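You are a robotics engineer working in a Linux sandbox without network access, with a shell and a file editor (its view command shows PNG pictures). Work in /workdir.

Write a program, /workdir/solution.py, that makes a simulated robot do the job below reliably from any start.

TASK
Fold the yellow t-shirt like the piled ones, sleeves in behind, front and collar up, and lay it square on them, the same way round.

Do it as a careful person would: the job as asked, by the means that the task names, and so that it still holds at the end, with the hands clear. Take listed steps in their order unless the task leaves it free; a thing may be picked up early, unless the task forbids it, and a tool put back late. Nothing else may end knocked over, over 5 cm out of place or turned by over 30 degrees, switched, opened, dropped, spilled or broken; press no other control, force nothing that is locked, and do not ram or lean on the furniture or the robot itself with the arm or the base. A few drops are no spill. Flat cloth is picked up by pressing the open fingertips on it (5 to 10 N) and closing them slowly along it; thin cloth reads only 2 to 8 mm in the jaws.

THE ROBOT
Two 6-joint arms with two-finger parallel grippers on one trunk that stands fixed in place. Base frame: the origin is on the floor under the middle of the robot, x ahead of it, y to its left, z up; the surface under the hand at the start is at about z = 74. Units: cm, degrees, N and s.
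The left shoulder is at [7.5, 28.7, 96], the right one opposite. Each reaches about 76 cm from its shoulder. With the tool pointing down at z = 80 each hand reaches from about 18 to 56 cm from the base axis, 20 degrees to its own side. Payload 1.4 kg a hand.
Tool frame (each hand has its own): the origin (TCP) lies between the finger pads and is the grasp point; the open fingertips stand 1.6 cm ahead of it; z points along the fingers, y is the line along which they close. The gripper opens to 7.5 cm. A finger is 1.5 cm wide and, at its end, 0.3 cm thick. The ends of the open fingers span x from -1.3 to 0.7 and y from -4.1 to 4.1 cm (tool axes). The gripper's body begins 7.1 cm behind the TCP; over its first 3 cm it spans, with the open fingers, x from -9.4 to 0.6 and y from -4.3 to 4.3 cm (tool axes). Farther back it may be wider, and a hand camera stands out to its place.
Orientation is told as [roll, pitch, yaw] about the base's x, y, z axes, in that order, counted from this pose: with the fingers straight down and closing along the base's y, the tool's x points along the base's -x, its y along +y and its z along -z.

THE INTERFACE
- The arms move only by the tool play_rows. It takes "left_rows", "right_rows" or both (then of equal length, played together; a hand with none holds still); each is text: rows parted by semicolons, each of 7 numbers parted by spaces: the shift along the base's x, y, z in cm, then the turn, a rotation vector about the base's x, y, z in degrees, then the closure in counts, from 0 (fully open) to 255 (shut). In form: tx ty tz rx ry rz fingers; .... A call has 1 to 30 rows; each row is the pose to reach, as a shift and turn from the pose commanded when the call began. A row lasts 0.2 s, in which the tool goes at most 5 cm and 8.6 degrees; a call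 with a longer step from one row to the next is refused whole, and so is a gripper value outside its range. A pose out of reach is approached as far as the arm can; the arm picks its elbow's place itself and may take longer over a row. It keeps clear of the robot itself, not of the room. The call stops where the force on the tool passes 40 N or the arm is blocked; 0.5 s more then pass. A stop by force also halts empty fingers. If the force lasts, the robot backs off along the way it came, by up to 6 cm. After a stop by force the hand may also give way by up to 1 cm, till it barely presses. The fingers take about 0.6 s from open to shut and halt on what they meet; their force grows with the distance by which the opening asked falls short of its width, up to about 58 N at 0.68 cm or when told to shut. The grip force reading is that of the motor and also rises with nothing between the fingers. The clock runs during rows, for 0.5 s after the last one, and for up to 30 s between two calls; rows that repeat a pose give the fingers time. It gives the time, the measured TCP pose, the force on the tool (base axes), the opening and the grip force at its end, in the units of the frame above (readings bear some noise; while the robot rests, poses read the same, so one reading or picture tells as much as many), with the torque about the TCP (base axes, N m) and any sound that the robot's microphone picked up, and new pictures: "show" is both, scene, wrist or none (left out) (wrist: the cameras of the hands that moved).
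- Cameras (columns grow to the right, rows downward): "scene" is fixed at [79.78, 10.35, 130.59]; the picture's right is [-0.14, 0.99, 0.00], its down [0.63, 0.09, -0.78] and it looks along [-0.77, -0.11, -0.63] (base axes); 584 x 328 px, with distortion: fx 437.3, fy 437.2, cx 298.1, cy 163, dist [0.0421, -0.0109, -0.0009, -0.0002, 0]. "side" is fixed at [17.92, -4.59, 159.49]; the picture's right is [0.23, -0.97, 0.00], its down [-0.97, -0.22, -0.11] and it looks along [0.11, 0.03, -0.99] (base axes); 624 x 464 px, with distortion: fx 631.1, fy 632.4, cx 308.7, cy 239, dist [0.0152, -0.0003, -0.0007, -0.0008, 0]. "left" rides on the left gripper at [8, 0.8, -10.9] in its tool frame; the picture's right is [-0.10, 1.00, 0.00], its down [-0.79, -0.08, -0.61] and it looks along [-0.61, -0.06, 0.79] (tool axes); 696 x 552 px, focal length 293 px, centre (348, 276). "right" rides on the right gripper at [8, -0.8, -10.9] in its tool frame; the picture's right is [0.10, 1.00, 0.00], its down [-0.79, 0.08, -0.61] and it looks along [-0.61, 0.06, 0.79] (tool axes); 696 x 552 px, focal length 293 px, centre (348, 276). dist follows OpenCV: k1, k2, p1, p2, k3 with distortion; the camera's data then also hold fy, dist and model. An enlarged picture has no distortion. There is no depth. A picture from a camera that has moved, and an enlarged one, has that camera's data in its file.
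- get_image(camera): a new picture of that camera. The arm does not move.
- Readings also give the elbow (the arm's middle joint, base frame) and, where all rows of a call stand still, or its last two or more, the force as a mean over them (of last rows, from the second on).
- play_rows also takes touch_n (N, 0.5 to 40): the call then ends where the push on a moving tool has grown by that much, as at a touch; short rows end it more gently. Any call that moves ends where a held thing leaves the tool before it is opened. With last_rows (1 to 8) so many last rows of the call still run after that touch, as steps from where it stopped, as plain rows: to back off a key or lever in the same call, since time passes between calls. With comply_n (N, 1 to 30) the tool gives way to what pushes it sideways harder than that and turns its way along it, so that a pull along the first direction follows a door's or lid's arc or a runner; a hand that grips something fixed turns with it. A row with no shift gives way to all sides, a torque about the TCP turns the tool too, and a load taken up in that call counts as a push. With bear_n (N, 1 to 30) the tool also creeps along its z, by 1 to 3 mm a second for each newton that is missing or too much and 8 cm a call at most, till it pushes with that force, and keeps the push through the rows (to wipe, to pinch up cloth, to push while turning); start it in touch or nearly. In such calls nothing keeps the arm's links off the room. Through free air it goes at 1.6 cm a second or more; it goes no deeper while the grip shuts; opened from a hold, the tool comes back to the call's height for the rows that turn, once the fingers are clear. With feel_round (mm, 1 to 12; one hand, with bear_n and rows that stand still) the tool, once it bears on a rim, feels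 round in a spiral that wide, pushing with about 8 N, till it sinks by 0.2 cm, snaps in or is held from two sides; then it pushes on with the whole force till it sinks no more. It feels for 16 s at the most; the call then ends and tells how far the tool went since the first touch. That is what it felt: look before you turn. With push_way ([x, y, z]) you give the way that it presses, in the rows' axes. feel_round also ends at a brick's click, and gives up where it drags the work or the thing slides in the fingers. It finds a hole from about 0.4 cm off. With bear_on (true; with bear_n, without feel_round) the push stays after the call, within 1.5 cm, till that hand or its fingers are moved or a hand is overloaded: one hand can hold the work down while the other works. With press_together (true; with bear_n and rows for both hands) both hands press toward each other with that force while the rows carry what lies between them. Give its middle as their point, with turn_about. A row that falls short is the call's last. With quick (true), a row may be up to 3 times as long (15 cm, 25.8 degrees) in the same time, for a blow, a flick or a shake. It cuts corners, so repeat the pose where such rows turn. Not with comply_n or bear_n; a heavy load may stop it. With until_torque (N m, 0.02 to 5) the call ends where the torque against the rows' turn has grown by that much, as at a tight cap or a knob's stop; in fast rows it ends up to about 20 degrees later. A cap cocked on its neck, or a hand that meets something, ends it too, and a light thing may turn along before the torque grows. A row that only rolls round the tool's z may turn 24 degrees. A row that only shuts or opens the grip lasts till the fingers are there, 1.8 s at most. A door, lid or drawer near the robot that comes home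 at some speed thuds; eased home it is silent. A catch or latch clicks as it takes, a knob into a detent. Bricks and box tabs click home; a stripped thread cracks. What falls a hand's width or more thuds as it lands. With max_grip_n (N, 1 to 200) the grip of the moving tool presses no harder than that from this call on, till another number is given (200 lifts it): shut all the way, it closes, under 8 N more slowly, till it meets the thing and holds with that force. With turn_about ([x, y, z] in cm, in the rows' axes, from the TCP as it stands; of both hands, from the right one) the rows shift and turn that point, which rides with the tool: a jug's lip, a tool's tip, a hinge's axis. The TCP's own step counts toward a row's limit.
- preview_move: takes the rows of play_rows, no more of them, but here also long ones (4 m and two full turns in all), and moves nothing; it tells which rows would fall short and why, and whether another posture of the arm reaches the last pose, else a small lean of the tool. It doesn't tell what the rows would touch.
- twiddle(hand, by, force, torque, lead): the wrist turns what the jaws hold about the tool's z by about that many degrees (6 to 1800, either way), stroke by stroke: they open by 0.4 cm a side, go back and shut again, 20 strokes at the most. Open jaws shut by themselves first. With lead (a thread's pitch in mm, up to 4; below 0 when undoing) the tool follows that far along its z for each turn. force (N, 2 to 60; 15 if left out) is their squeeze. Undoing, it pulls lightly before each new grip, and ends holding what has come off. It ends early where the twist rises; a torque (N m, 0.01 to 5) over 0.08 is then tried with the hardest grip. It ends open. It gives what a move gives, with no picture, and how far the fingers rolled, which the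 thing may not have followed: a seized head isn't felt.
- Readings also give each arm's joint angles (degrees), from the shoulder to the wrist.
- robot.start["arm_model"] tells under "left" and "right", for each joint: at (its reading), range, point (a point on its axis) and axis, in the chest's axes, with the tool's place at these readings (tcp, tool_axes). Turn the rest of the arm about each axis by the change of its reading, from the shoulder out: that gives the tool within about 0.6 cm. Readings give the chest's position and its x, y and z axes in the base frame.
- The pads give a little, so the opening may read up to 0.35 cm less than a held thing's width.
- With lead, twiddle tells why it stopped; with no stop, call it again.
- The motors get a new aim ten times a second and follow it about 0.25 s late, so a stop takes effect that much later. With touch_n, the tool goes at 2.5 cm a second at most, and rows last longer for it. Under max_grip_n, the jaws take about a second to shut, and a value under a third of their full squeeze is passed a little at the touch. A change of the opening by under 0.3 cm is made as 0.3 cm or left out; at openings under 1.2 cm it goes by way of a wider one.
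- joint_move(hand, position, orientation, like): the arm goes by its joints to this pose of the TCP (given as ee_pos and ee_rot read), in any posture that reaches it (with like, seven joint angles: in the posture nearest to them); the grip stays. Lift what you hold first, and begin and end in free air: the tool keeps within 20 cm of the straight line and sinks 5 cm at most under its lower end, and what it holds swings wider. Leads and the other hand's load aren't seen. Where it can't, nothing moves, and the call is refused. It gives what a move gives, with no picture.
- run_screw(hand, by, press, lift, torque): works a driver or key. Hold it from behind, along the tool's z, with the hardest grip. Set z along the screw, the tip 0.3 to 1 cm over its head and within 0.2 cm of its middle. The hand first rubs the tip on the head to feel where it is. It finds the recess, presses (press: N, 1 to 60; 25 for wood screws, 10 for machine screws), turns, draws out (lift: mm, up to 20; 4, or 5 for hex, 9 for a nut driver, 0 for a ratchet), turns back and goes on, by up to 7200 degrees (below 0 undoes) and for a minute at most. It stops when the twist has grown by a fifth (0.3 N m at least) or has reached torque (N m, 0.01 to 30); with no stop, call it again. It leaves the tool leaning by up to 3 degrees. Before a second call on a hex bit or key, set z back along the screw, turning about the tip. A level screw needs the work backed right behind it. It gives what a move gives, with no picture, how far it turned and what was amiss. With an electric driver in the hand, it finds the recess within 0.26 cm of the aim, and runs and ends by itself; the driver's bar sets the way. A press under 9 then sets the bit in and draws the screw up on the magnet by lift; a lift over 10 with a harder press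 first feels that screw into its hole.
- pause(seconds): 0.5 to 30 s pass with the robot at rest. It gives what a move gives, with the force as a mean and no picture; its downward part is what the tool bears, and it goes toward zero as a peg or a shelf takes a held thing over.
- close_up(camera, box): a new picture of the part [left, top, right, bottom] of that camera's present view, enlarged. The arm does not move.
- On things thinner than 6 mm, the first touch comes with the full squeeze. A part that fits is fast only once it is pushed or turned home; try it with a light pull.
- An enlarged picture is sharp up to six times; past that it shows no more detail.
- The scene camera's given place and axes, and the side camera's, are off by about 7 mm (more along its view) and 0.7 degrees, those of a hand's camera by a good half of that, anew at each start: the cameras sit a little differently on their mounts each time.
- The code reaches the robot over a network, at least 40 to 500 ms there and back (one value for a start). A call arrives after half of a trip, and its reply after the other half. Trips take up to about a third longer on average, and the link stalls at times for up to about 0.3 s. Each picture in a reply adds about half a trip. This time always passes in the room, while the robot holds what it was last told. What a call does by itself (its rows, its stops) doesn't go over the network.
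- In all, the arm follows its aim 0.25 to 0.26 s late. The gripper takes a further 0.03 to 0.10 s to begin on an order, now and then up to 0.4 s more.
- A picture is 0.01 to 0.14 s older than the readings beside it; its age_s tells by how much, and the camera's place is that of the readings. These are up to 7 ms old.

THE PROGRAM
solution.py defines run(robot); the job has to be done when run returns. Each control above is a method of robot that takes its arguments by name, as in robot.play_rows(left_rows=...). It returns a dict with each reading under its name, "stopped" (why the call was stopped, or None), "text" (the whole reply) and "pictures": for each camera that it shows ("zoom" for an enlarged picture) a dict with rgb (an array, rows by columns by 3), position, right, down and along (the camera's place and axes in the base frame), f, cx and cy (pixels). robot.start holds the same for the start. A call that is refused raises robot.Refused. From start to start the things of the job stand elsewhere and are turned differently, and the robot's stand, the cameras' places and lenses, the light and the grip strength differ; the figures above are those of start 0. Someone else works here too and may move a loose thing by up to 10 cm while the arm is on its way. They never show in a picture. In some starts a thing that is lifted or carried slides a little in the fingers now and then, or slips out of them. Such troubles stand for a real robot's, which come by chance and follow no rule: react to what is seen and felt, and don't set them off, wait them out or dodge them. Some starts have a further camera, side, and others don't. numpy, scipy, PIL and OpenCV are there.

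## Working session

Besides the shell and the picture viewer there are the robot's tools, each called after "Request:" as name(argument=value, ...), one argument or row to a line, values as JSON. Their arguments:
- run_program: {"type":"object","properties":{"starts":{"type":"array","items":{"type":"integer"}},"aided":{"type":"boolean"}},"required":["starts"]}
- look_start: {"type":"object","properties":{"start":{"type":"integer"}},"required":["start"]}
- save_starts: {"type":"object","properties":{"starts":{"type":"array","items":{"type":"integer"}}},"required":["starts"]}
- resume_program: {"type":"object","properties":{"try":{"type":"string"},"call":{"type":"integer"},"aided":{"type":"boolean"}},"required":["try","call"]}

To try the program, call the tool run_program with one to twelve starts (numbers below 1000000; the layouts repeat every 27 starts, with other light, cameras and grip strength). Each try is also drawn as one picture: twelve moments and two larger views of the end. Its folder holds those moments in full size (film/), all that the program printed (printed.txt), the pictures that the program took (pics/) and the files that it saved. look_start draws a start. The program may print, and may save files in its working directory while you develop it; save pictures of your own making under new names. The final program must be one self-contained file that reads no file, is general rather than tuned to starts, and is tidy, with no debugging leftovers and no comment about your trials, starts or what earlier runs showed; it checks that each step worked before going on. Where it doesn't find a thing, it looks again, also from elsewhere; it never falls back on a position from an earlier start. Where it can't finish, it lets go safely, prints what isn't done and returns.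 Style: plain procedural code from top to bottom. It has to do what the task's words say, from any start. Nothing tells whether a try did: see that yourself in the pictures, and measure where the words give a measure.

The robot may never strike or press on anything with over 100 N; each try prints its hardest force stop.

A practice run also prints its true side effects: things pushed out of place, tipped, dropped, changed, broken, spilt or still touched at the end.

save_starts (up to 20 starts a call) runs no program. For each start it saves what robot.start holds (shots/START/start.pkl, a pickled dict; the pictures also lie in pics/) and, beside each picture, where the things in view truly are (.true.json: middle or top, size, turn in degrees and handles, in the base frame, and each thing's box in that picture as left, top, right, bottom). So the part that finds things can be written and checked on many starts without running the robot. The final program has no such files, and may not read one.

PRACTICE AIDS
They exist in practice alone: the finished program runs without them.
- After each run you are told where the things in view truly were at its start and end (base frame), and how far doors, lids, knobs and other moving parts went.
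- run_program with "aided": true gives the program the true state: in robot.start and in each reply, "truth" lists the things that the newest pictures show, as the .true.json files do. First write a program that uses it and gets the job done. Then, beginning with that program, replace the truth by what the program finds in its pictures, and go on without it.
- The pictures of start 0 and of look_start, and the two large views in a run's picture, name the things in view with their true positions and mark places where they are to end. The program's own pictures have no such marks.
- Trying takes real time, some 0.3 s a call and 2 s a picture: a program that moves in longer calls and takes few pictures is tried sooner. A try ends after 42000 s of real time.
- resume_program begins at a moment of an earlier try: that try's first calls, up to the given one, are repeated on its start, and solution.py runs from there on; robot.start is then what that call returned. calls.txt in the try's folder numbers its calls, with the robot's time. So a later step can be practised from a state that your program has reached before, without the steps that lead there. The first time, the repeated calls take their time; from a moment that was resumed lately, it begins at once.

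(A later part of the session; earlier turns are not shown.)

```bash
cd /workdir; ls -la; cat core.py
```

```text
total 16052
drwxr-xr-x  7 agent agent    4096 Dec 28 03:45 .
drwxr-xr-x 22 root  root     4096 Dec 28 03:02 ..
drwxr-xr-x  2 agent agent    4096 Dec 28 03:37 __pycache__
-rw-r--r--  1 agent agent    1881 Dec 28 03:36 cal1.py
-rw-r--r--  1 agent agent 1218642 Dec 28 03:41 cal2.pkl
-rw-r--r--  1 agent agent    1979 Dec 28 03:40 cal2.py
-rw-r--r--  1 agent agent     817 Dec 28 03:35 col.py
-rw-r--r--  1 agent agent   12548 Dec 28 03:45 core.py
-rw-r--r--  1 agent agent    1676 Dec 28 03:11 kin.py
-rw-r--r--  1 agent agent    3934 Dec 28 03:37 lib.py
-rw-r--r--  1 agent agent 4166798 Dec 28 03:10 m_right.png
-rw-r--r--  1 agent agent 3232058 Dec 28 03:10 m_scene.png
-rw-r--r--  1 agent agent 4118734 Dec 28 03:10 m_side.png
-rw-r--r--  1 agent agent     530 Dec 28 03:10 mont.py
drwxr-xr-x  2 agent agent    4096 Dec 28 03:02 pics
-rw-r--r--  1 agent agent    1066 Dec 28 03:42 pile.py
drwxr-xr-x 12 agent agent    4096 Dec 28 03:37 runs
-rw-r--r--  1 agent agent    1407 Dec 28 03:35 sheet.py
drwxr-xr-x 29 agent agent    4096 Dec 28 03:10 shots
-rw-r--r--  1 agent agent     879 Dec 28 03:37 solution.py
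drwxr-xr-x  3 agent agent    4096 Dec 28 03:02 start0
-rw-r--r--  1 agent agent     577 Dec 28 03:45 t3.py
-rw-r--r--  1 agent agent     471 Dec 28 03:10 tab.py
-rw-r--r--  1 agent agent    1080 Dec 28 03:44 tcal.py
-rw-r--r--  1 agent agent     621 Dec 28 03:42 tips.py
-rw-r--r--  1 agent agent     981 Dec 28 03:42 tips2.py
-rw-r--r--  1 agent agent    1126 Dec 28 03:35 tmpl.py
-rw-r--r--  1 agent agent 2797036 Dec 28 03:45 v.png
-rw-r--r--  1 agent agent  781653 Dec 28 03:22 v2.png
-rw-r--r--  1 agent agent    3022 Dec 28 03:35 vis.py
import cv2
import numpy as np
from scipy import ndimage
from scipy.optimize import least_squares
from scipy.spatial.transform import Rotation

HANDS = ("left", "right")
SIDE = {"left": 1, "right": -1}
X, Y, Z = np.eye(3)
DOWN = np.diag([-1.0, 1.0, -1.0])
TIP = np.array([0.0, 0.0, 1.6])
TABLE = 74.0
CLOTH = TABLE + 0.25
CELL = 0.2

SHIRT_HALF = [(0, 15.1), (23.3, 15.1), (22, 18.9), (30, 23.8), (30.8, 23.1), (35.3, 14.5),
              (38.9, 6.8), (40.1, 5.1), (39.1, 3), (38.7, 0)]
FOLDED_HALF = [(-9.7, 0), (-9, 7.3), (-7.8, 8.4), (5.7, 8.8), (7.3, 8.1), (8.5, 5.6), (9.6, 4.6), (9, 0)]
ERROR_SPREAD = np.array([0.5, 1, 1, 2, 2, 3] + [0.5] * 3 + [0.6] * 3 + [0.4] * 3 + [0.35] * 3)

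state = {}


# ---------------------------------------------------------------- geometry

def turn(axis, degrees):
    return Rotation.from_rotvec(np.asarray(axis, float) * np.radians(degrees)).as_matrix()


def unit(vector):
    return vector / np.linalg.norm(vector)


def tool_axes(yaw=0.0, pitch=0.0, roll=0.0):
    return Rotation.from_euler("xyz", [roll, pitch, yaw], degrees=True).as_matrix() @ DOWN


def mirrored(half):
    half = np.array(half, float)
    other = half[half[:, 1] != 0][::-1] * [1, -1]
    return np.vstack([half, other])


def to_local(frame, points):
    """Base points as (along, across) of a frame (x, y, heading in degrees)."""
    return (np.asarray(points)[..., :2] - frame[:2]) @ turn(Z, frame[2])[:2, :2]


def to_base(frame, along, across, z=TABLE):
    return np.array([frame[0], frame[1], z]) + turn(Z, frame[2]) @ [along, across, 0]


def outside_by(points, polygon):
    """Signed distance of points from a clockwise polygon."""
    sides = np.roll(polygon, -1, 0) - polygon
    rel = points[:, None] - polygon
    share = np.clip((rel * sides).sum(2) / (sides ** 2).sum(1), 0, 1)
    off = rel - share[..., None] * sides
    distance = np.linalg.norm(off, axis=2).min(1)
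    spans = (rel[..., 1] > 0) != (rel[..., 1] > sides[:, 1])
    right = (sides[:, 0] * rel[..., 1] - sides[:, 1] * rel[..., 0]) * sides[:, 1] > 0
    return np.where((spans & right).sum(1) % 2, -distance, distance)


# ---------------------------------------------------------------- arm model

def linkage(hand, position, axes):
    """Joint points, joint axes and the room to the nearest joint stop (degrees) at a TCP pose."""
    base = np.array([6.0, 30.0 * SIDE[hand], 96.0])
    wrist = position - 16.7 * axes[:, 2] - 4.32 * axes[:, 0]
    out = unit((wrist - base) * [1, 1, 0])
    normal = np.cross(Z, out)
    link = unit(axes[:, 2] - normal * (axes[:, 2] @ normal))
    swing = np.cross(normal, link)
    shoulder, knuckle = base + 2 * out, wrist - 7.37 * link
    span = np.linalg.norm(knuckle - shoulder)
    rise = np.arctan2((knuckle - shoulder) @ Z, (knuckle - shoulder) @ out)
    rise += np.arccos(np.clip((span ** 2 + 26.4 ** 2 - 25.22 ** 2) / (2 * span * 26.4), -1, 1))
    elbow = shoulder + 26.4 * (np.cos(rise) * out + np.sin(rise) * Z)
    fore = knuckle - elbow
    bend = np.degrees(np.arctan2(np.cross(fore, link) @ normal, fore @ link)) - 13.76
    lean = np.degrees(np.arcsin(axes[:, 2] @ normal))
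    roll = np.degrees(np.arctan2(axes[:, 0] @ np.cross(axes[:, 2], swing), axes[:, 0] @ swing))
    room = min(88 - abs(bend), 88 - abs(lean), 118 - abs(roll), 5 * (51.5 - span))
    return (np.array([base, shoulder, elbow, knuckle, wrist, wrist]),
            np.array([Z, normal, normal, normal, swing, axes[:, 2]]), room)


def error_terms(hand, position, axes):
    """How the error figures of an arm shift and turn its tool at a read pose."""
    points, joint_axes, _ = linkage(hand, position, axes)
    shift = np.c_[np.radians(np.cross(joint_axes, position - points)).T, axes, np.eye(3)]
    return shift, np.radians(joint_axes.T)


def pose_error(terms, errors):
    return terms[0] @ errors[:12], Rotation.from_rotvec(terms[1] @ errors[:6]).as_matrix()


def tip_pose(hand, position, axes):
    """True fingertip place and tool axes for a read TCP pose."""
    shift, twist = pose_error(error_terms(hand, position, axes), state["errors"][hand])
    return position + shift + twist @ axes @ TIP, twist @ axes


def tcp_pose(hand, tip, axes):
    """TCP pose to command so that the fingertips truly come to a place."""
    position, read = tip - axes @ TIP, axes
    for _ in range(2):
        shift, twist = pose_error(error_terms(hand, position, read), state["errors"][hand])
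        position, read = tip - axes @ TIP - shift, twist.T @ axes
    return position, read


# ---------------------------------------------------------------- pictures

def colours(rgb):
    """Log red/green and green/blue ratios against the grey of the picture, and brightness."""
    smooth = cv2.GaussianBlur(rgb.astype(np.float32), (0, 0), 0.8) + 4
    logs = np.log(smooth)
    red, yellow, light = logs[..., 0] - logs[..., 1], logs[..., 1] - logs[..., 2], smooth.max(2)
    grey = (abs(red - 0.08) < 0.25) & (abs(yellow - 0.08) < 0.28) & (light > 70)
    if grey.sum() < 500:
        return red - 0.08, yellow - 0.1, light
    return red - np.median(red[grey]), yellow - np.median(yellow[grey]), light


def blobs(mask, keep):
    labels, _ = ndimage.label(cv2.morphologyEx(mask.astype(np.uint8), cv2.MORPH_OPEN, np.ones((3, 3), np.uint8)))
    found = np.zeros(mask.shape, bool)
    for number, box in enumerate(ndimage.find_objects(labels), 1):
        blob = labels[box] == number
        if blob.sum() > 60 and keep(box, blob):
            found[box] |= blob
    return found


def rim(mask, light, least):
    """Outline pixels of a mask, without those at the picture's border or at something darker."""
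    contours, _ = cv2.findContours(mask.astype(np.uint8), cv2.RETR_EXTERNAL, cv2.CHAIN_APPROX_NONE)
    if not contours:
        return np.zeros((0, 2))
    pixels = np.vstack([contour[:, 0] for contour in contours])
    slope = np.stack(np.gradient(cv2.GaussianBlur(mask.astype(np.float32), (0, 0), 2))[::-1], -1)
    outward = -slope[pixels[:, 1], pixels[:, 0]]
    outward /= np.linalg.norm(outward, axis=1)[:, None] + 1e-9
    inner, outer = (ndimage.map_coordinates(light, (pixels + reach * outward).T[::-1], order=1, mode="nearest")
                    for reach in (-4, 5))
    good = ((pixels > 4) & (pixels < np.array(mask.shape[::-1]) - 5)).all(1) & (outer > least * inner)
    return (pixels + 0.5 * outward)[good]


def make_view(reply, hand):
    picture = reply["pictures"][hand]
    red, yellow, light = colours(picture["rgb"])

    def is_shirt(box, blob):
        strength = np.median(yellow[box][blob])
        return strength > 0.55 and np.median(red[box][blob]) < 0.4 * strength

    shirt = blobs((yellow > 0.38) & (red < 0.62 * yellow) & (red > -0.05), is_shirt)
    position, axes = read_pose(reply, hand)
    return {"hand": hand, "picture": picture, "position": position, "axes": axes, "light": light,
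            "terms": error_terms(hand, position, axes), "shirt": shirt, "red": red, "yellow": yellow,
            "rim": rim(ndimage.binary_fill_holes(shirt), light, 0.72)}


def read_pose(reply, hand):
    roll, pitch, yaw = reply[hand + "_ee_rot"]
    return np.array(reply[hand + "_ee_pos"], float), tool_axes(yaw, pitch, roll)


def camera(view, errors=None):
    """True place and axes (right, down, along) of the camera of a view."""
    errors = state["errors"][view["hand"]] if errors is None else errors
    picture = view["picture"]
    shift, twist = pose_error(view["terms"], errors)
    mount = Rotation.from_rotvec(view["axes"] @ np.radians(errors[12:15])).as_matrix()
    arm = picture["position"] - view["position"] + view["axes"] @ errors[15:18]
    return (view["position"] + shift + twist @ arm,
            twist @ mount @ np.c_[picture["right"], picture["down"], picture["along"]])


def on_plane(view, pixels, z, errors=None):
    picture = view["picture"]
    place, axes = camera(view, errors)
    rays = np.c_[(pixels - [picture["cx"], picture["cy"]]) / picture["f"], np.ones(len(pixels))] @ axes.T
    return place + rays * ((z - place[2]) / np.minimum(rays[:, 2], -0.05))[:, None]


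def in_picture(view, points, errors=None):
    picture = view["picture"]
    place, axes = camera(view, errors)
    local = (points - place) @ axes
    return local[..., :2] / np.maximum(local[..., 2:], 0.01) * picture["f"] + [picture["cx"], picture["cy"]]


def thinned(items, count):
    return items[np.linspace(0, len(items) - 1, min(count, len(items))).astype(int)]


def pixels_of(mask):
    return np.argwhere(mask[::3, ::3])[:, ::-1] * 3.0


def fit_outline(polygon, inner, edge, headings):
    """Frame that lays a polygon over the inner and edge points of a thing, and the edge points' miss."""
    inner, edge = thinned(inner, 150), thinned(edge, 200)

    def miss(frame):
        return np.r_[outside_by(to_local(frame, edge), polygon),
                     np.maximum(outside_by(to_local(frame, inner), polygon), 0)]

    moments = cv2.moments(polygon.astype(np.float32))
    middle = [moments["m10"] / moments["m00"], 0, 0]
    fits = [least_squares(miss, np.r_[np.median(inner, 0)[:2] - (turn(Z, heading) @ middle)[:2], heading],
                          loss="soft_l1", f_scale=0.3, max_nfev=20, x_scale=[1, 1, 3]) for heading in headings]
    best = min(fits, key=lambda fit: fit.cost)
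    return best.x, best.fun[:len(edge)]


def shirt_points(views, z=CLOTH):
    inner = np.vstack([on_plane(view, pixels_of(view["shirt"]), z) for view in views])
    edge = np.vstack([on_plane(view, view["rim"], z) for view in views])
    return inner[inner[:, 0] < 95], edge[edge[:, 0] < 95]


# ---------------------------------------------------------------- calibration

def seen_fingertips(views, errors):
    """Tool points of the two open fingertips and their pixels, from views of one hand."""
    light = np.max([view["light"] for view in views], 0)
    points = np.array([[0.65, -3.95, 1.6], [0.65, 3.95, 1.6]])
    pixels = []
    for column, row in tip_pixels(views[0], points, errors).round().astype(int):
        patch = light[row - 30:row + 50, column - 35:column + 35]
        labels, _ = ndimage.label(patch < (np.percentile(patch, 8) + np.percentile(patch, 70)) / 2)
        rows, columns = np.nonzero(labels == np.bincount(labels[-1], labels[-1] > 0).argmax())
        pixels.append([columns[rows <= rows.min() + 2].mean() + column - 35, rows.min() + row - 30.5])
    return points, np.array(pixels)


def tip_pixels(view, points, errors):
    shift, twist = pose_error(view["terms"], errors)
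    return in_picture(view, view["position"] + shift + points @ (twist @ view["axes"]).T, errors)


def calibrate(views, frame):
    """Fits both arms' errors and the flat shirt's place and size to its outline in all views."""
    views = [view for view in views if len(view["rim"]) > 200]
    own = {hand: [view for view in views if view["hand"] == hand] for hand in HANDS}
    if min(len(group) for group in own.values()) < 2:
        return None
    tips = {hand: seen_fingertips(own[hand], np.zeros(18)) for hand in HANDS}
    samples = [(thinned(view["rim"], 60), thinned(pixels_of(view["shirt"]), 25)) for view in views]
    outline = mirrored(SHIRT_HALF)

    def misses(guess, loose):
        errors = dict(zip(HANDS, guess[5:].reshape(2, 18) * ERROR_SPREAD))
        parts = []
        for view, (edge, inner) in zip(views, samples):
            points = on_plane(view, np.vstack([edge, inner]), CLOTH, errors[view["hand"]])
            miss = outside_by(to_local(guess[:3], points), outline * (1 + 0.02 * guess[3:5]))
            parts.append(np.r_[miss[:len(edge)], np.maximum(miss[len(edge):], 0)] / loose)
        seen = np.concatenate(parts)
        parts = [seen / (1 + 4 * seen ** 2) ** 0.25, guess[3:]]
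        parts += [view["terms"][0] @ errors[view["hand"]][:12] / 0.9 for view in views]
        for hand in HANDS:
            off = (tip_pixels(own[hand][0], tips[hand][0], errors[hand]) - tips[hand][1]).ravel()
            parts.append(off / (1 + off ** 2 / 4) ** 0.25)
        return np.concatenate(parts)

    guess = np.r_[frame, np.zeros(38)]
    for loose in (4.0, 1.2, 0.35):
        guess = least_squares(misses, guess, args=(loose,), max_nfev=25, ftol=1e-4).x
    errors = dict(zip(HANDS, guess[5:].reshape(2, 18) * ERROR_SPREAD))
    outline = outline * (1 + 0.02 * guess[3:5])
    worst = max(np.median(abs(outside_by(to_local(guess[:3], on_plane(view, edge, CLOTH, errors[view["hand"]])),
                                         outline))) for view, (edge, _) in zip(views, samples))
    return errors, guess[:3], outline, worst
```

```bash
cd /workdir; cat lib.py; echo ------; cat solution.py; echo ------; cat vis.py; echo -----; cat sheet.py; echo ----; cat tcal.py
```

```text
import pickle, time
import numpy as np, cv2
from scipy.spatial.transform import Rotation as Ro
R0=np.diag([-1.,1,-1])
HANDS=('left','right')
def rpy(r): return Ro.from_euler('xyz',r,degrees=True).as_matrix()@R0
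S={}
def init(robot):
    S['robot']=robot; S['last']=robot.start; S['log']=[]; S['t0']=time.time()
    for h in HANDS:
        S[h]=dict(p=np.array(robot.start[h+'_ee_pos']),R=rpy(robot.start[h+'_ee_rot']),g=0 if robot.start[h+'_finger_gap']>7 else 255)
def note(r,tag=''):
    S['last']=r
    s=f"[{tag}] t={r.get('time')} real={time.time()-S['t0']:.0f} stop={r.get('stopped')}"
    for h in HANDS:
        if h+'_ee_pos' in r:
            s+=f"\n    {h[0]} cmd={np.round(S[h]['p'],1)} pos={r[h+'_ee_pos']} rot={r[h+'_ee_rot']} F={r[h+'_force']} gap={r[h+'_finger_gap']} g={r[h+'_grasp_force']}"
    s+=''.join('\n    ! '+l for l in r.get('text','').split('\n') if 'reach' in l or 'sound' in l or 'left the' in l or 'heard' in l)
    open('trace.txt','a').write(s+'\n')
    S['log'].append((tag,r))
    return r
def dump(name='log.pkl'):
    pickle.dump(S['log'],open(name,'wb'))
def play(paths,tag='',**kw):
    """paths: hand -> list of (p,R,g), one per row."""
    n=max(len(v) for v in paths.values())
    for a in range(0,n,30):
        args={}
        for h,v in paths.items():
            v=list(v)+[v[-1]]*(n-len(v)); rows=[]
            for p,R,g in v[a:a+30]:
                d=np.r_[p-S[h]['p'],Ro.from_matrix(R@S[h]['R'].T).as_rotvec(degrees=True)]
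                rows.append(' '.join('%.3f'%x for x in d)+' %d'%round(g))
            args[h+'_rows']=';'.join(rows)
            S[h]=dict(p=np.array(p,float),R=R,g=g)
        k=dict(kw)
        if a+30<n: k.pop('show',None)
        r=note(S['robot'].play_rows(**args,**k),tag)
        for h in HANDS:
            pm,Rm=np.array(r[h+'_ee_pos']),rpy(r[h+'_ee_rot'])
            if np.linalg.norm(pm-S[h]['p'])>.9: S[h]['p']=pm
            if Ro.from_matrix(Rm@S[h]['R'].T).magnitude()>np.radians(2.8): S[h]['R']=Rm
        if r['stopped']: break
    return r
def line(h,p=None,R=None,g=None,step=3.,turn=7.,n=None,frm=None):
    p0,Ra,g0=frm or (S[h]['p'],S[h]['R'],S[h]['g'])
    p=p0 if p is None else np.array(p,float); R=Ra if R is None else R; g=g0 if g is None else g
    w=Ro.from_matrix(R@Ra.T).as_rotvec()
    n=n or int(max(1,np.ceil(np.linalg.norm(p-p0)/step),np.ceil(np.degrees(np.linalg.norm(w))/turn)))
    return [(p0+(p-p0)*t,Ro.from_rotvec(w*t).as_matrix()@Ra,g0+(g-g0)*t) for t in np.arange(1,n+1)/n]
def go(tag='',step=3.,kw={},**tg):
    n=max(len(line(h,*t,step=step)) for h,t in tg.items())
    return play({h:line(h,*t,n=n) for h,t in tg.items()},tag,**kw)
def truth(r,name):
    t=r['truth']
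    if isinstance(t,dict): t=t['things']
    return [x for x in t if name in x['name']][0]

def rot(axis,deg):
    a=np.array(axis,float); return Ro.from_rotvec(a/np.linalg.norm(a)*np.radians(deg)).as_matrix()
X,Y,Z=np.eye(3)
def margin(h,p,R,detail=False):
    """Least distance (degrees) of a joint from its stop at this pose; negative if out of reach."""
    sg=1 if h=='left' else -1
    W=p-16.7*R[:,2]-4.32*R[:,0]
    d=W[:2]-[6,30*sg]; r=np.linalg.norm(d); e=np.r_[d/r,0]; n=np.cross(Z,e)
    z=R[:,2]; zp=z-n*(z@n); zp/=np.linalg.norm(zp)
    q6=np.degrees(np.arcsin(z@n))
    ax=np.cross(n,zp)
    q7=np.degrees(np.arctan2(R[:,0]@np.cross(z,ax),R[:,0]@ax))
    J=W-7.37*zp
    a=(J[:2]-[6,30*sg])@e[:2]-2; b=J[2]-96; D=np.hypot(a,b)
    if D>51.5: return (51.5-D)*5 if not detail else ((51.5-D)*5,None)
    L1,L2=26.4,25.22
    el=np.degrees(np.arccos(np.clip((D*D-L1*L1-L2*L2)/(2*L1*L2),-1,1)))
    up=np.degrees(np.arctan2(b,a)+np.arccos(np.clip((D*D+L1*L1-L2*L2)/(2*D*L1),-1,1)))
    q2=90-up; q4=el+13.76
    q5=np.degrees(np.arctan2(-zp[2],zp@e))-(q2+q4-90)
    m=min(q2+88,118-q2,175-q4,88-abs(q5),88-abs(q6),118-abs(q7),(51.5-D)*5)
    return (m,np.round([np.degrees(np.arctan2(e[1],e[0])),q2,q4,q5,q6,q7,D],0)) if detail else m
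------
import sys; sys.path.insert(0,'/workdir')
from lib import *
def run(robot):
    init(robot); S['log'].append(('start',robot.start))
    T=truth(robot.start,'yellow'); c=np.array(T['centre'])
    rng=np.random.default_rng(int(c[0]*10))
    for k in range(22):
        tg={}
        for h,sg in (('left',1),('right',-1)):
            while 1:
                p=np.array([rng.uniform(25,55),c[1]+sg*rng.uniform(12,30),rng.uniform(84,103)])
                R=rot(Z,-sg*rng.uniform(-30,100))@rpy([rng.uniform(-20,20),rng.uniform(-25,25),0])
                cam=p+R@[8,0,-10.9]; look=R@[-.3,0,.95]; hit=cam+look*(74-cam[2])/look[2]
                if margin(h,p,R)>6 and np.linalg.norm(hit-c)<13 and cam[0]>21 and p[2]>84+4*(abs(p[1])>28) and min(margin(h,a,b) for a,b,g in line(h,p,R))>2: break
            tg[h]=(p,R)
        go('cal',step=4.5,kw=dict(show='wrist'),**tg)
    dump()
------
import numpy as np, cv2
def proj(c,P):
    P=np.atleast_2d(P)-c['position']; z=P@c['along']
    x=P@c['right']/z; y=P@c['down']/z
    if 'dist' in c:
        k1,k2,p1,p2,k3=c['dist']; r=x*x+y*y; k=1+k1*r+k2*r*r+k3*r**3
        x,y=x*k+2*p1*x*y+p2*(r+2*x*x), y*k+p1*(r+2*y*y)+2*p2*x*y
    return np.c_[c['cx']+c['f']*x,c['cy']+c.get('fy',c['f'])*y],z
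def top(c,z=74.2,x=(5,85),y=(-65,55),s=6):
    X,Y=np.meshgrid(np.arange(x[1],x[0],-1/s),np.arange(y[1],y[0],-1/s),indexing='ij')
    uv,d=proj(c,np.c_[X.ravel(),Y.ravel(),np.full(X.size,z)])
    uv[d<1]=-9
    uv=uv.reshape(X.shape+(2,)).astype(np.float32)
    im=cv2.remap(np.ascontiguousarray(c['rgb'][:,:,::-1]),uv[...,0],uv[...,1],cv2.INTER_LINEAR)
    return im,lambda p:(int(round((y[1]-p[1])*s)),int(round((x[1]-p[0])*s)))
def grid(im,px,x=(5,85),y=(-65,55)):
    o=im.copy()
    for a in range(-100,101,10):
        cv2.line(o,px((a,-100)),px((a,100)),(255,255,0),1); cv2.line(o,px((-100,a)),px((100,a)),(255,255,0),1)
    im=cv2.addWeighted(im,.75,o,.25,0)
    for a in range(-100,101,10):
        cv2.putText(im,str(a),(2,px((a,0))[1]-2),0,.4,(0,255,0),1); cv2.putText(im,str(a),(px((0,a))[0]+2,12),0,.4,(0,255,0),1)
    return im
from scipy import ndimage as ni
def chroma(rgb):
    im=cv2.GaussianBlur(rgb.astype(np.float32),(0,0),0.8)+4
    L=np.log(im); a=L[...,0]-L[...,1]; b=L[...,1]-L[...,2]; v=im.max(2)
    grey=(abs(a-.08)<.25)&(abs(b-.08)<.28)&(v>70)
    if grey.sum()<500: return a-.08,b-.1,v
    return a-np.median(a[grey]),b-np.median(b[grey]),v
def yellow(rgb):
    a,b,v=chroma(rgb)
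    m=(b>.38)&(a<.62*b)&(a>-.05)
    lab,n=ni.label(cv2.morphologyEx(m.astype(np.uint8),cv2.MORPH_OPEN,np.ones((3,3),np.uint8)))
    out=np.zeros_like(m)
    for i,sl in enumerate(ni.find_objects(lab),1):
        k=lab[sl]==i
        if k.sum()>60:
            mb,ma=np.median(b[sl][k]),np.median(a[sl][k])
            if mb>.55 and ma<.4*mb: out[sl]|=k
    return out,(a,b,v)
def rays(c,uv):
    x=(uv[:,0]-c['cx'])/c['f']; y=(uv[:,1]-c['cy'])/c.get('fy',c['f'])
    if 'dist' in c:
        q=cv2.undistortPoints(np.c_[x,y][:,None].astype(np.float64),np.eye(3),np.array(c['dist'],float))[:,0]; x,y=q.T
    return np.c_[x,y,np.ones(len(x))]
def axes(c): return np.c_[c['right'],c['down'],c['along']]
def onplane(p,R,d,z):
    w=d@R.T; return p+w*((z-p[2])/w[:,2])[:,None]
def edge(rgb):
    m,(a,b,v)=yellow(rgb)
    m=ni.binary_fill_holes(m)
    cs,_=cv2.findContours(m.astype(np.uint8),cv2.RETR_EXTERNAL,cv2.CHAIN_APPROX_NONE)
    if not cs: return np.zeros((0,2))
    P=np.vstack([c[:,0] for c in cs]).astype(float)
    sm=cv2.GaussianBlur(m.astype(np.float32),(0,0),2)
    g=np.stack(np.gradient(sm)[::-1],-1)[P[:,1].astype(int),P[:,0].astype(int)]
    n=-g/(np.linalg.norm(g,axis=1)[:,None]+1e-9)
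    at=lambda im,Q: ni.map_coordinates(im,[Q[:,1],Q[:,0]],order=1,mode='nearest')
    H,W=m.shape
    ok=(P[:,0]>4)&(P[:,0]<W-5)&(P[:,1]>4)&(P[:,1]<H-5)
    ok&=(at(v,P+5*n)>.72*at(v,P-4*n))&(abs(at(b,P+5*n))<.25)&(abs(at(a,P+5*n))<.2)
    return (P+.5*n)[ok]
-----
import sys,pickle,cv2,numpy as np
# sheet.py out cols width  run:tag:cam ...
def pics(run):
    return pickle.load(open(f'runs/{run}/log.pkl','rb'))
def sheet(ims,cols,w,out='v.png'):
    o=[]
    for im,lab in ims:
        im=cv2.resize(im,(w,int(w*im.shape[0]/im.shape[1])),interpolation=cv2.INTER_AREA if w<im.shape[1] else cv2.INTER_CUBIC)
        cv2.putText(im,lab,(4,14),0,.45,(0,255,0),1); o.append(im)
    rows=[]
    for i in range(0,len(o),cols):
        r=o[i:i+cols]; H=max(x.shape[0] for x in r)
        r=np.hstack([np.pad(x,((0,H-x.shape[0]),(0,0),(0,0))) for x in r]); rows.append(np.pad(r,((0,0),(0,cols*w-r.shape[1]),(0,0))))
    cv2.imwrite(out,np.vstack(rows))
if __name__=='__main__':
    cols,w=int(sys.argv[1]),int(sys.argv[2]); runs=sys.argv[3].split(','); tags=sys.argv[4].split(','); cams=sys.argv[5].split(',')
    crop=[float(x) for x in sys.argv[6].split(',')] if len(sys.argv)>6 else None
    ims=[]
    for run in runs:
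        for t,r in pics(run):
            if t in tags or tags==['all']:
                for c in cams:
                    if c in r.get('pictures',{}):
                        im=r['pictures'][c]['rgb'][:,:,::-1].copy()
                        if crop:
                            H,W=im.shape[:2]; im=im[int(crop[1]*H):int(crop[3]*H),int(crop[0]*W):int(crop[2]*W)].copy()
                        ims.append((im,f'{run} {t} {c}'))
    sheet(ims,cols,w)
----
import pickle,time,numpy as np
from core import *
from tmpl import frame as tf
np.set_printoptions(precision=2,suppress=True,linewidth=170)
for s in (1,4,8,10,13,15):
    L=pickle.load(open(f'runs/005_start{s}/log.pkl','rb')); T=[x for x in L[0][1]['truth'] if 'yellow' in x['name']][0]
    o,u,v=tf(T); tr=np.r_[o,np.degrees(np.arctan2(u[1],u[0]))]
    allv=[make_view(r,h) for t,r in L for h in HANDS]
    for sub in (allv[:8],allv[10:18]):
        state['errors']={h:np.zeros(18) for h in HANDS}; t=time.time()
        f,m=fit_outline(mirrored(SHIRT_HALF),*shirt_points(sub),range(0,360,45))
        e,f2,ol,w=calibrate(sub,f); state['errors']=e; dt=time.time()-t
        res=[np.median(abs(outside_by(to_local(f2,on_plane(x,x['rim'],CLOTH)),ol))) for x in allv if len(x['rim'])>100]
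        print(s,f-tr,f2-tr,ol[7]/SHIRT_HALF[7],round(w,2),'held-out',np.percentile(res,[50,90,100]),round(dt,1))
        for h in HANDS: print('     ',h,e[h][:6],[tip_pose(h,np.array(p),tool_axes(0,pt))[0]-p-tool_axes(0,pt)@TIP for p,pt in (([25,SIDE[h]*13,76],20),([58,SIDE[h]*13,76],-25))])
```

View /workdir/start0/pics/000_scene.png

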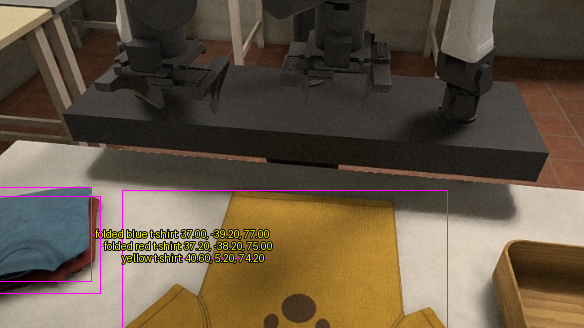

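View /workdir/start0/pics/000_side.png

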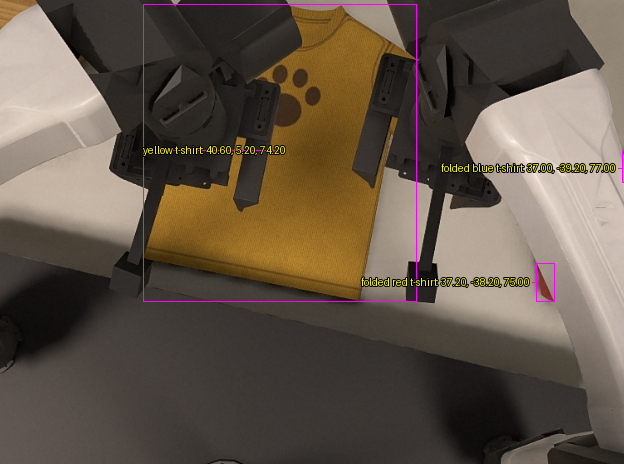

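```bash
cd /workdir; ls runs; cat runs/003_start0/trace.txt 2>/dev/null | cut -c1-170 | head -60; python3 - <<'E'
import pickle
L=pickle.load(open('runs/005_start10/log.pkl','rb'))
print(L[3][1]['text']); print(L[3][1].keys())
E
```

```text
003_start0
004_start17
004_start18
004_start22
005_start1
005_start10
005_start13
005_start15
005_start4
005_start8
time: 6.6
left_ee_pos: [44.03, 24.6, 101.13]
left_ee_rot: [15.6, -21.1, -78.5]
left_force: [0.0, -1.1, -1.6]
left_moment: [0.01, -0.04, 0.04]
left_finger_gap: 7.5
left_grasp_force: 0.0
left_joint angles: [8.0, 8.1, 0.0, 90.3, 59.3, 76.3, -64.8]
left_elbow: [11.71, 29.21, 122.09]
right_ee_pos: [49.44, -15.2, 87.13]
right_ee_rot: [-5.2, -22.2, 86.9]
right_force: [-5.4, -1.5, -0.3]
right_moment: [-0.07, -0.06, -0.04]
right_finger_gap: 7.5
right_grasp_force: 0.1
right_joint angles: [16.9, 36.0, 0.0, 81.6, 49.3, 71.2, -66.8]
right_elbow: [22.81, -24.89, 117.39]
left joints allow a turn about the tool's z of: [50.0, -190.0]
right joints allow a turn about the tool's z of: [190.0, -50.0]
chest position: [0.0, -0.01, 96.0]
chest axes: [[1.0, 0.0001, 0.0], [-0.0001, 1.0, 0.0], [0.0, 0.0, 1.0]]
dict_keys(['stopped', 'text', 'time', 'left_ee_pos', 'left_ee_rot', 'left_force', 'left_moment', 'left_finger_gap', 'left_grasp_force', 'left_joint angles', 'left_elbow', 'right_ee_pos', 'right_ee_rot', 'right_force', 'right_moment', 'right_finger_gap', 'right_grasp_force', 'right_joint angles', 'right_elbow', "left joints allow a turn about the tool's z of", "right joints allow a turn about the tool's z of", 'chest position', 'chest axes', 'truth', 'pictures'])
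```

```bash
cd /workdir; for s in 4 10; do head -36 runs/005_start$s/trace.txt | cut -c1-130; done; cat tmpl.py pile.py
```

```text
[cal] t=3.0 real=7 stop=None
    l cmd=[41.  23.7 99.6] pos=[40.59, 23.77, 99.82] rot=[3.6, -4.7, -82.1] F=[-1.5, -1.0, 1.0] gap=7.5 g=0.0
    r cmd=[44.8 -3.4 93. ] pos=[44.88, -3.42, 93.11] rot=[16.4, -21.4, 54.4] F=[-6.9, -2.4, -2.6] gap=7.5 g=0.0
[cal] t=5.4 real=12 stop=None
    l cmd=[ 31.7  35.6 100.7] pos=[31.8, 35.74, 100.63] rot=[-8.7, -21.6, -43.5] F=[2.6, 0.5, 1.6] gap=7.5 g=0.1
    r cmd=[ 36.1  -6.8 102.9] pos=[36.25, -6.57, 102.81] rot=[-1.9, -23.2, 51.0] F=[3.7, 1.3, 1.4] gap=7.5 g=0.1
[cal] t=7.1 real=16 stop=None
    l cmd=[48.1 28.  95.5] pos=[48.34, 27.84, 95.6] rot=[-2.8, -18.6, -64.9] F=[-3.4, -1.5, -1.7] gap=7.5 g=0.1
    r cmd=[32.2 -3.1 94.8] pos=[31.73, -3.06, 94.87] rot=[-17.3, -7.7, 70.8] F=[-0.1, -0.1, 0.9] gap=7.5 g=0.1
[cal] t=9.2 real=21 stop=None
    l cmd=[ 34.2  24.6 102.2] pos=[34.15, 24.76, 101.98] rot=[-15.9, -20.1, -25.6] F=[2.5, -0.8, 1.8] gap=7.5 g=0.0
    r cmd=[33.4 -3.2 92.2] pos=[33.37, -3.44, 92.0] rot=[7.2, -13.9, 36.2] F=[3.9, 3.1, 0.7] gap=7.5 g=0.0
[cal] t=11.9 real=26 stop=None
    l cmd=[44.2 25.1 89.2] pos=[44.02, 25.04, 89.22] rot=[16.9, -23.9, -86.2] F=[1.7, 0.2, 1.1] gap=7.5 g=0.0
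    r cmd=[43.  -5.6 85.6] pos=[43.02, -5.71, 85.68] rot=[12.8, -24.3, 56.5] F=[-5.6, -2.2, 1.6] gap=7.5 g=0.1
[cal] t=14.9 real=32 stop=None
    l cmd=[34.  24.2 93.5] pos=[34.31, 24.35, 93.33] rot=[-14.0, -11.7, -15.5] F=[-0.7, 0.7, -1.6] gap=7.5 g=0.2
    r cmd=[ 37.1  -6.1 100.5] pos=[37.09, -5.71, 100.24] rot=[-17.6, -15.8, 89.4] F=[0.2, -0.6, -2.3] gap=7.5 g=0.0
[cal] t=18.1 real=38 stop=None
    l cmd=[ 46.4  25.7 100.3] pos=[46.45, 25.5, 100.27] rot=[12.8, -8.1, -89.0] F=[-3.5, -0.2, -2.2] gap=7.5 g=0.0
    r cmd=[37.7 -4.7 89.9] pos=[37.48, -5.09, 89.94] rot=[14.1, -20.7, 10.3] F=[-1.2, -0.6, 1.5] gap=7.5 g=0.1
[cal] t=19.4 real=41 stop=None
    l cmd=[47.2 24.8 92.5] pos=[46.89, 25.23, 92.75] rot=[4.1, -20.7, -77.5] F=[-0.6, -0.4, 0.9] gap=7.5 g=0.1
    r cmd=[39.9 -2.3 84.6] pos=[40.22, -2.28, 84.69] rot=[17.7, -9.8, 9.3] F=[-3.5, -1.0, -1.3] gap=7.5 g=0.0
[cal] t=22.2 real=46 stop=None
    l cmd=[41.5 26.2 85.9] pos=[41.27, 26.06, 85.73] rot=[7.1, -22.9, -47.7] F=[2.7, 0.6, -0.3] gap=7.5 g=0.2
    r cmd=[44.  -2.  88.6] pos=[43.99, -1.8, 88.72] rot=[8.2, -12.2, 71.3] F=[1.9, 2.1, -0.4] gap=7.5 g=0.1
[cal] t=24.4 real=52 stop=None
    l cmd=[32.3 31.7 99.8] pos=[32.86, 32.06, 99.54] rot=[-12.8, -19.6, -2.9] F=[-0.2, -0.1, -2.3] gap=7.5 g=0.1
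    r cmd=[41.3 -5.6 92. ] pos=[40.8, -5.79, 91.73] rot=[11.6, -23.8, 26.8] F=[4.1, 2.0, -0.2] gap=7.5 g=0.1
[cal] t=26.7 real=57 stop=None
    l cmd=[39.8 24.6 95.7] pos=[39.38, 24.39, 95.63] rot=[-12.2, -23.8, 4.8] F=[-3.5, 0.4, -0.8] gap=7.5 g=0.0
    r cmd=[47.1 -3.7 88.5] pos=[47.37, -3.67, 88.72] rot=[-5.0, -25.3, 77.9] F=[-3.8, -2.9, 0.3] gap=7.5 g=0.1
[cal] t=29.9 real=63 stop=None
    l cmd=[40.  24.7 91.5] pos=[39.86, 24.84, 91.36] rot=[17.4, -21.9, -83.5] F=[2.2, -0.1, 0.9] gap=7.5 g=0.0
    r cmd=[38.2 -5.3 93. ] pos=[38.56, -5.31, 92.83] rot=[16.5, -20.0, 54.0] F=[4.1, 2.5, 0.2] gap=7.5 g=0.0
[cal] t=3.5 real=7 stop=None
    l cmd=[42.3 15.8 96.9] pos=[42.09, 15.93, 97.05] rot=[3.3, -18.0, -57.4] F=[0.5, -0.7, 2.3] gap=7.5 g=0.0
    r cmd=[ 44.1 -19.  102.2] pos=[43.95, -19.13, 102.07] rot=[-15.3, -9.4, 84.1] F=[1.8, 0.4, 0.3] gap=7.5 g=0.1
[cal] t=5.0 real=11 stop=None
    l cmd=[47.9 15.7 90.8] pos=[47.64, 15.65, 90.89] rot=[18.2, -22.3, -57.2] F=[-0.1, 1.1, 2.3] gap=7.5 g=0.1
    r cmd=[ 43.8 -23.1  97.2] pos=[43.53, -23.26, 97.03] rot=[-18.5, -18.7, 78.9] F=[4.7, 0.6, 1.4] gap=7.5 g=0.0
[cal] t=6.6 real=15 stop=None
    l cmd=[ 43.5  24.4 101.1] pos=[44.03, 24.6, 101.13] rot=[15.6, -21.1, -78.5] F=[0.0, -1.1, -1.6] gap=7.5 g=0.0
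    r cmd=[ 49.2 -14.9  87. ] pos=[49.44, -15.2, 87.13] rot=[-5.2, -22.2, 86.9] F=[-5.4, -1.5, -0.3] gap=7.5 g=0.1
[cal] t=10.8 real=22 stop=None
    l cmd=[ 42.2  19.1 100.2] pos=[42.16, 19.25, 99.98] rot=[-19.1, 5.4, 23.7] F=[-1.4, -0.8, -1.8] gap=7.5 g=0.0
    r cmd=[ 42.3 -13.1 101.1] pos=[42.46, -12.99, 101.0] rot=[18.7, -21.6, -16.2] F=[0.8, -0.2, -1.9] gap=7.5 g=0.1
[cal] t=13.2 real=28 stop=None
    l cmd=[43.  14.3 87.9] pos=[42.25, 14.24, 87.6] rot=[-5.2, -21.1, -7.1] F=[3.3, -0.6, -1.0] gap=7.5 g=0.0
    r cmd=[ 50.1 -21.4  92.8] pos=[50.49, -21.5, 92.85] rot=[15.4, -18.0, 35.1] F=[-5.9, 1.0, -2.4] gap=7.5 g=0.0
[cal] t=15.7 real=33 stop=None
    l cmd=[45.7 14.7 88.7] pos=[45.89, 14.67, 88.84] rot=[-1.1, -21.7, -67.7] F=[-4.8, 1.8, -0.7] gap=7.5 g=0.1
    r cmd=[ 43.7 -12.   97.7] pos=[43.83, -11.56, 97.37] rot=[-8.0, -11.6, 44.9] F=[-1.3, -0.1, -1.8] gap=7.5 g=0.1
[cal] t=19.0 real=40 stop=None
    l cmd=[42.9 14.9 89.9] pos=[42.65, 14.97, 89.61] rot=[-19.0, -22.2, 17.2] F=[4.5, -0.3, -0.5] gap=7.5 g=0.2
    r cmd=[ 50.7 -17.2  94.8] pos=[50.4, -17.38, 94.6] rot=[-17.2, -15.1, 82.7] F=[1.8, 1.7, -0.1] gap=7.5 g=0.1
[cal] t=21.2 real=44 stop=None
    l cmd=[43.6 19.2 98. ] pos=[44.12, 19.18, 98.14] rot=[-14.8, -24.7, -28.3] F=[-4.8, -0.6, -1.6] gap=7.5 g=0.0
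    r cmd=[ 41.4 -19.   95. ] pos=[41.77, -19.31, 94.91] rot=[7.2, -18.0, 37.5] F=[3.6, 1.1, 0.8] gap=7.5 g=0.1
[cal] t=22.8 real=48 stop=None
    l cmd=[49.5 16.7 99.5] pos=[49.71, 16.63, 99.48] rot=[-13.9, -21.0, -16.5] F=[-5.1, 1.3, -1.5] gap=7.5 g=0.1
    r cmd=[ 52.1 -14.3  89.2] pos=[51.73, -14.14, 89.18] rot=[-5.6, -18.2, 58.9] F=[-5.0, -0.9, 0.1] gap=7.5 g=0.0
[cal] t=25.1 real=53 stop=None
    l cmd=[49.1 14.9 92.1] pos=[51.77, 14.29, 92.24] rot=[-5.0, -23.2, -70.5] F=[-8.3, 2.0, -4.1] gap=7.5 g=0.1
    r cmd=[ 42.8 -15.9  89.8] pos=[43.03, -15.92, 89.59] rot=[9.9, -22.0, 58.7] F=[4.1, 1.1, -0.7] gap=7.5 g=0.1
[cal] t=26.7 real=57 stop=None
    l cmd=[ 39.2  20.  100.9] pos=[36.16, 20.31, 100.65] rot=[1.4, -13.6, -51.9] F=[2.0, 0.0, 2.0] gap=7.5 g=0.1
    r cmd=[ 45.9 -11.8  87.1] pos=[46.24, -12.1, 87.08] rot=[17.4, -22.5, 54.1] F=[-5.3, -0.9, -0.1] gap=7.5 g=0.0
[cal] t=28.3 real=62 stop=None
    l cmd=[47.7 13.9 93.4] pos=[48.5, 14.35, 93.5] rot=[-0.8, -16.4, -70.8] F=[-3.1, 0.6, -0.8] gap=7.5 g=0.1
    r cmd=[ 47.9 -14.3  99. ] pos=[48.49, -13.92, 99.1] rot=[11.8, -26.4, 53.4] F=[-4.9, -1.6, -1.8] gap=7.5 g=0.1
from vis import *; import pickle,json,glob
import sheet
ims=[];pts=[]
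def frame(T):
    C=np.array(T['own_corners'])[:,:2]; o=C[:2].mean(0); u=C[2:].mean(0)-o; u/=np.linalg.norm(u)
    return o,u,np.array([-u[1],u[0]])
if __name__=='__main__':
  for run in ('003_start0','004_start17','004_start18','004_start22'):
    for t,r in pickle.load(open(f'runs/{run}/log.pkl','rb')):
        if t=='side':
            c=r['pictures']['side']; T=[x for x in r['truth'] if 'yellow' in x['name']][0]
            o,u,v=frame(T); P=onplane(c['position'],axes(c),rays(c,edge(c['rgb'])),74.25)[:,:2]-o
            im=np.zeros((460,560,3),np.uint8)
            for k in range(-30,50,5):
                cv2.line(im,(280-10*k,0),(280-10*k,460),(60,60,60)); cv2.line(im,(0,440-10*k),(560,440-10*k),(60,60,60))
            for p in P: cv2.circle(im,(int(280-10*p@v),int(440-10*p@u)),1,(0,255,255),-1)
            for p in np.array(T['own_corners']+[T['neck']])[:,:2]-o: cv2.circle(im,(int(280-10*p@v),int(440-10*p@u)),3,(0,0,255),-1); print(round(p@u,2),round(p@v,2),end='; ')
            print(); ims.append((im,run))
  sheet.sheet(ims,2,560)
from vis import *; import pickle,sheet
from cal1 import *
ims=[]
for s in (4,6,7,14,15,20,21,22,23,25,26,0):
    r=pickle.load(open(f'shots/{s}/start.pkl','rb')); th=json.load(open(f'shots/{s}/pics/000_right.true.json'))['things']
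    T=[x for x in th if 'yellow' in x['name']][0]; B=[x for x in th if 'blue' in x['name']][0]
    c=dict(r['pictures']['right']); tcp=np.array(r['right_ee_pos']); x,e,n=fit(c,T,tcp)
    dR=Ro.from_rotvec(np.radians(x[3:])).as_matrix(); c['position']=tcp+x[:3]+dR@(c['position']-tcp)
    for k in ('right','down','along'): c[k]=dR@c[k]
    a=np.radians(B['yaw']+90); u=np.array([np.cos(a),np.sin(a),0]); v=np.array([-u[1],u[0],0])
    U,V=np.meshgrid(np.arange(14,-14,-1/12),np.arange(14,-14,-1/12),indexing='ij')
    P=np.r_[B['centre'][:2],77.3]+U[...,None]*u+V[...,None]*v
    uv=proj(c,P.reshape(-1,3))[0].reshape(U.shape+(2,)).astype(np.float32)
    im=cv2.remap(c['rgb'][:,:,::-1].copy(),uv[...,0],uv[...,1],1)
    cv2.rectangle(im,(168-108,168-119),(168+108,168+119),(0,255,0),1); ims.append((im,str(s)))
sheet.sheet(ims,4,336)
```

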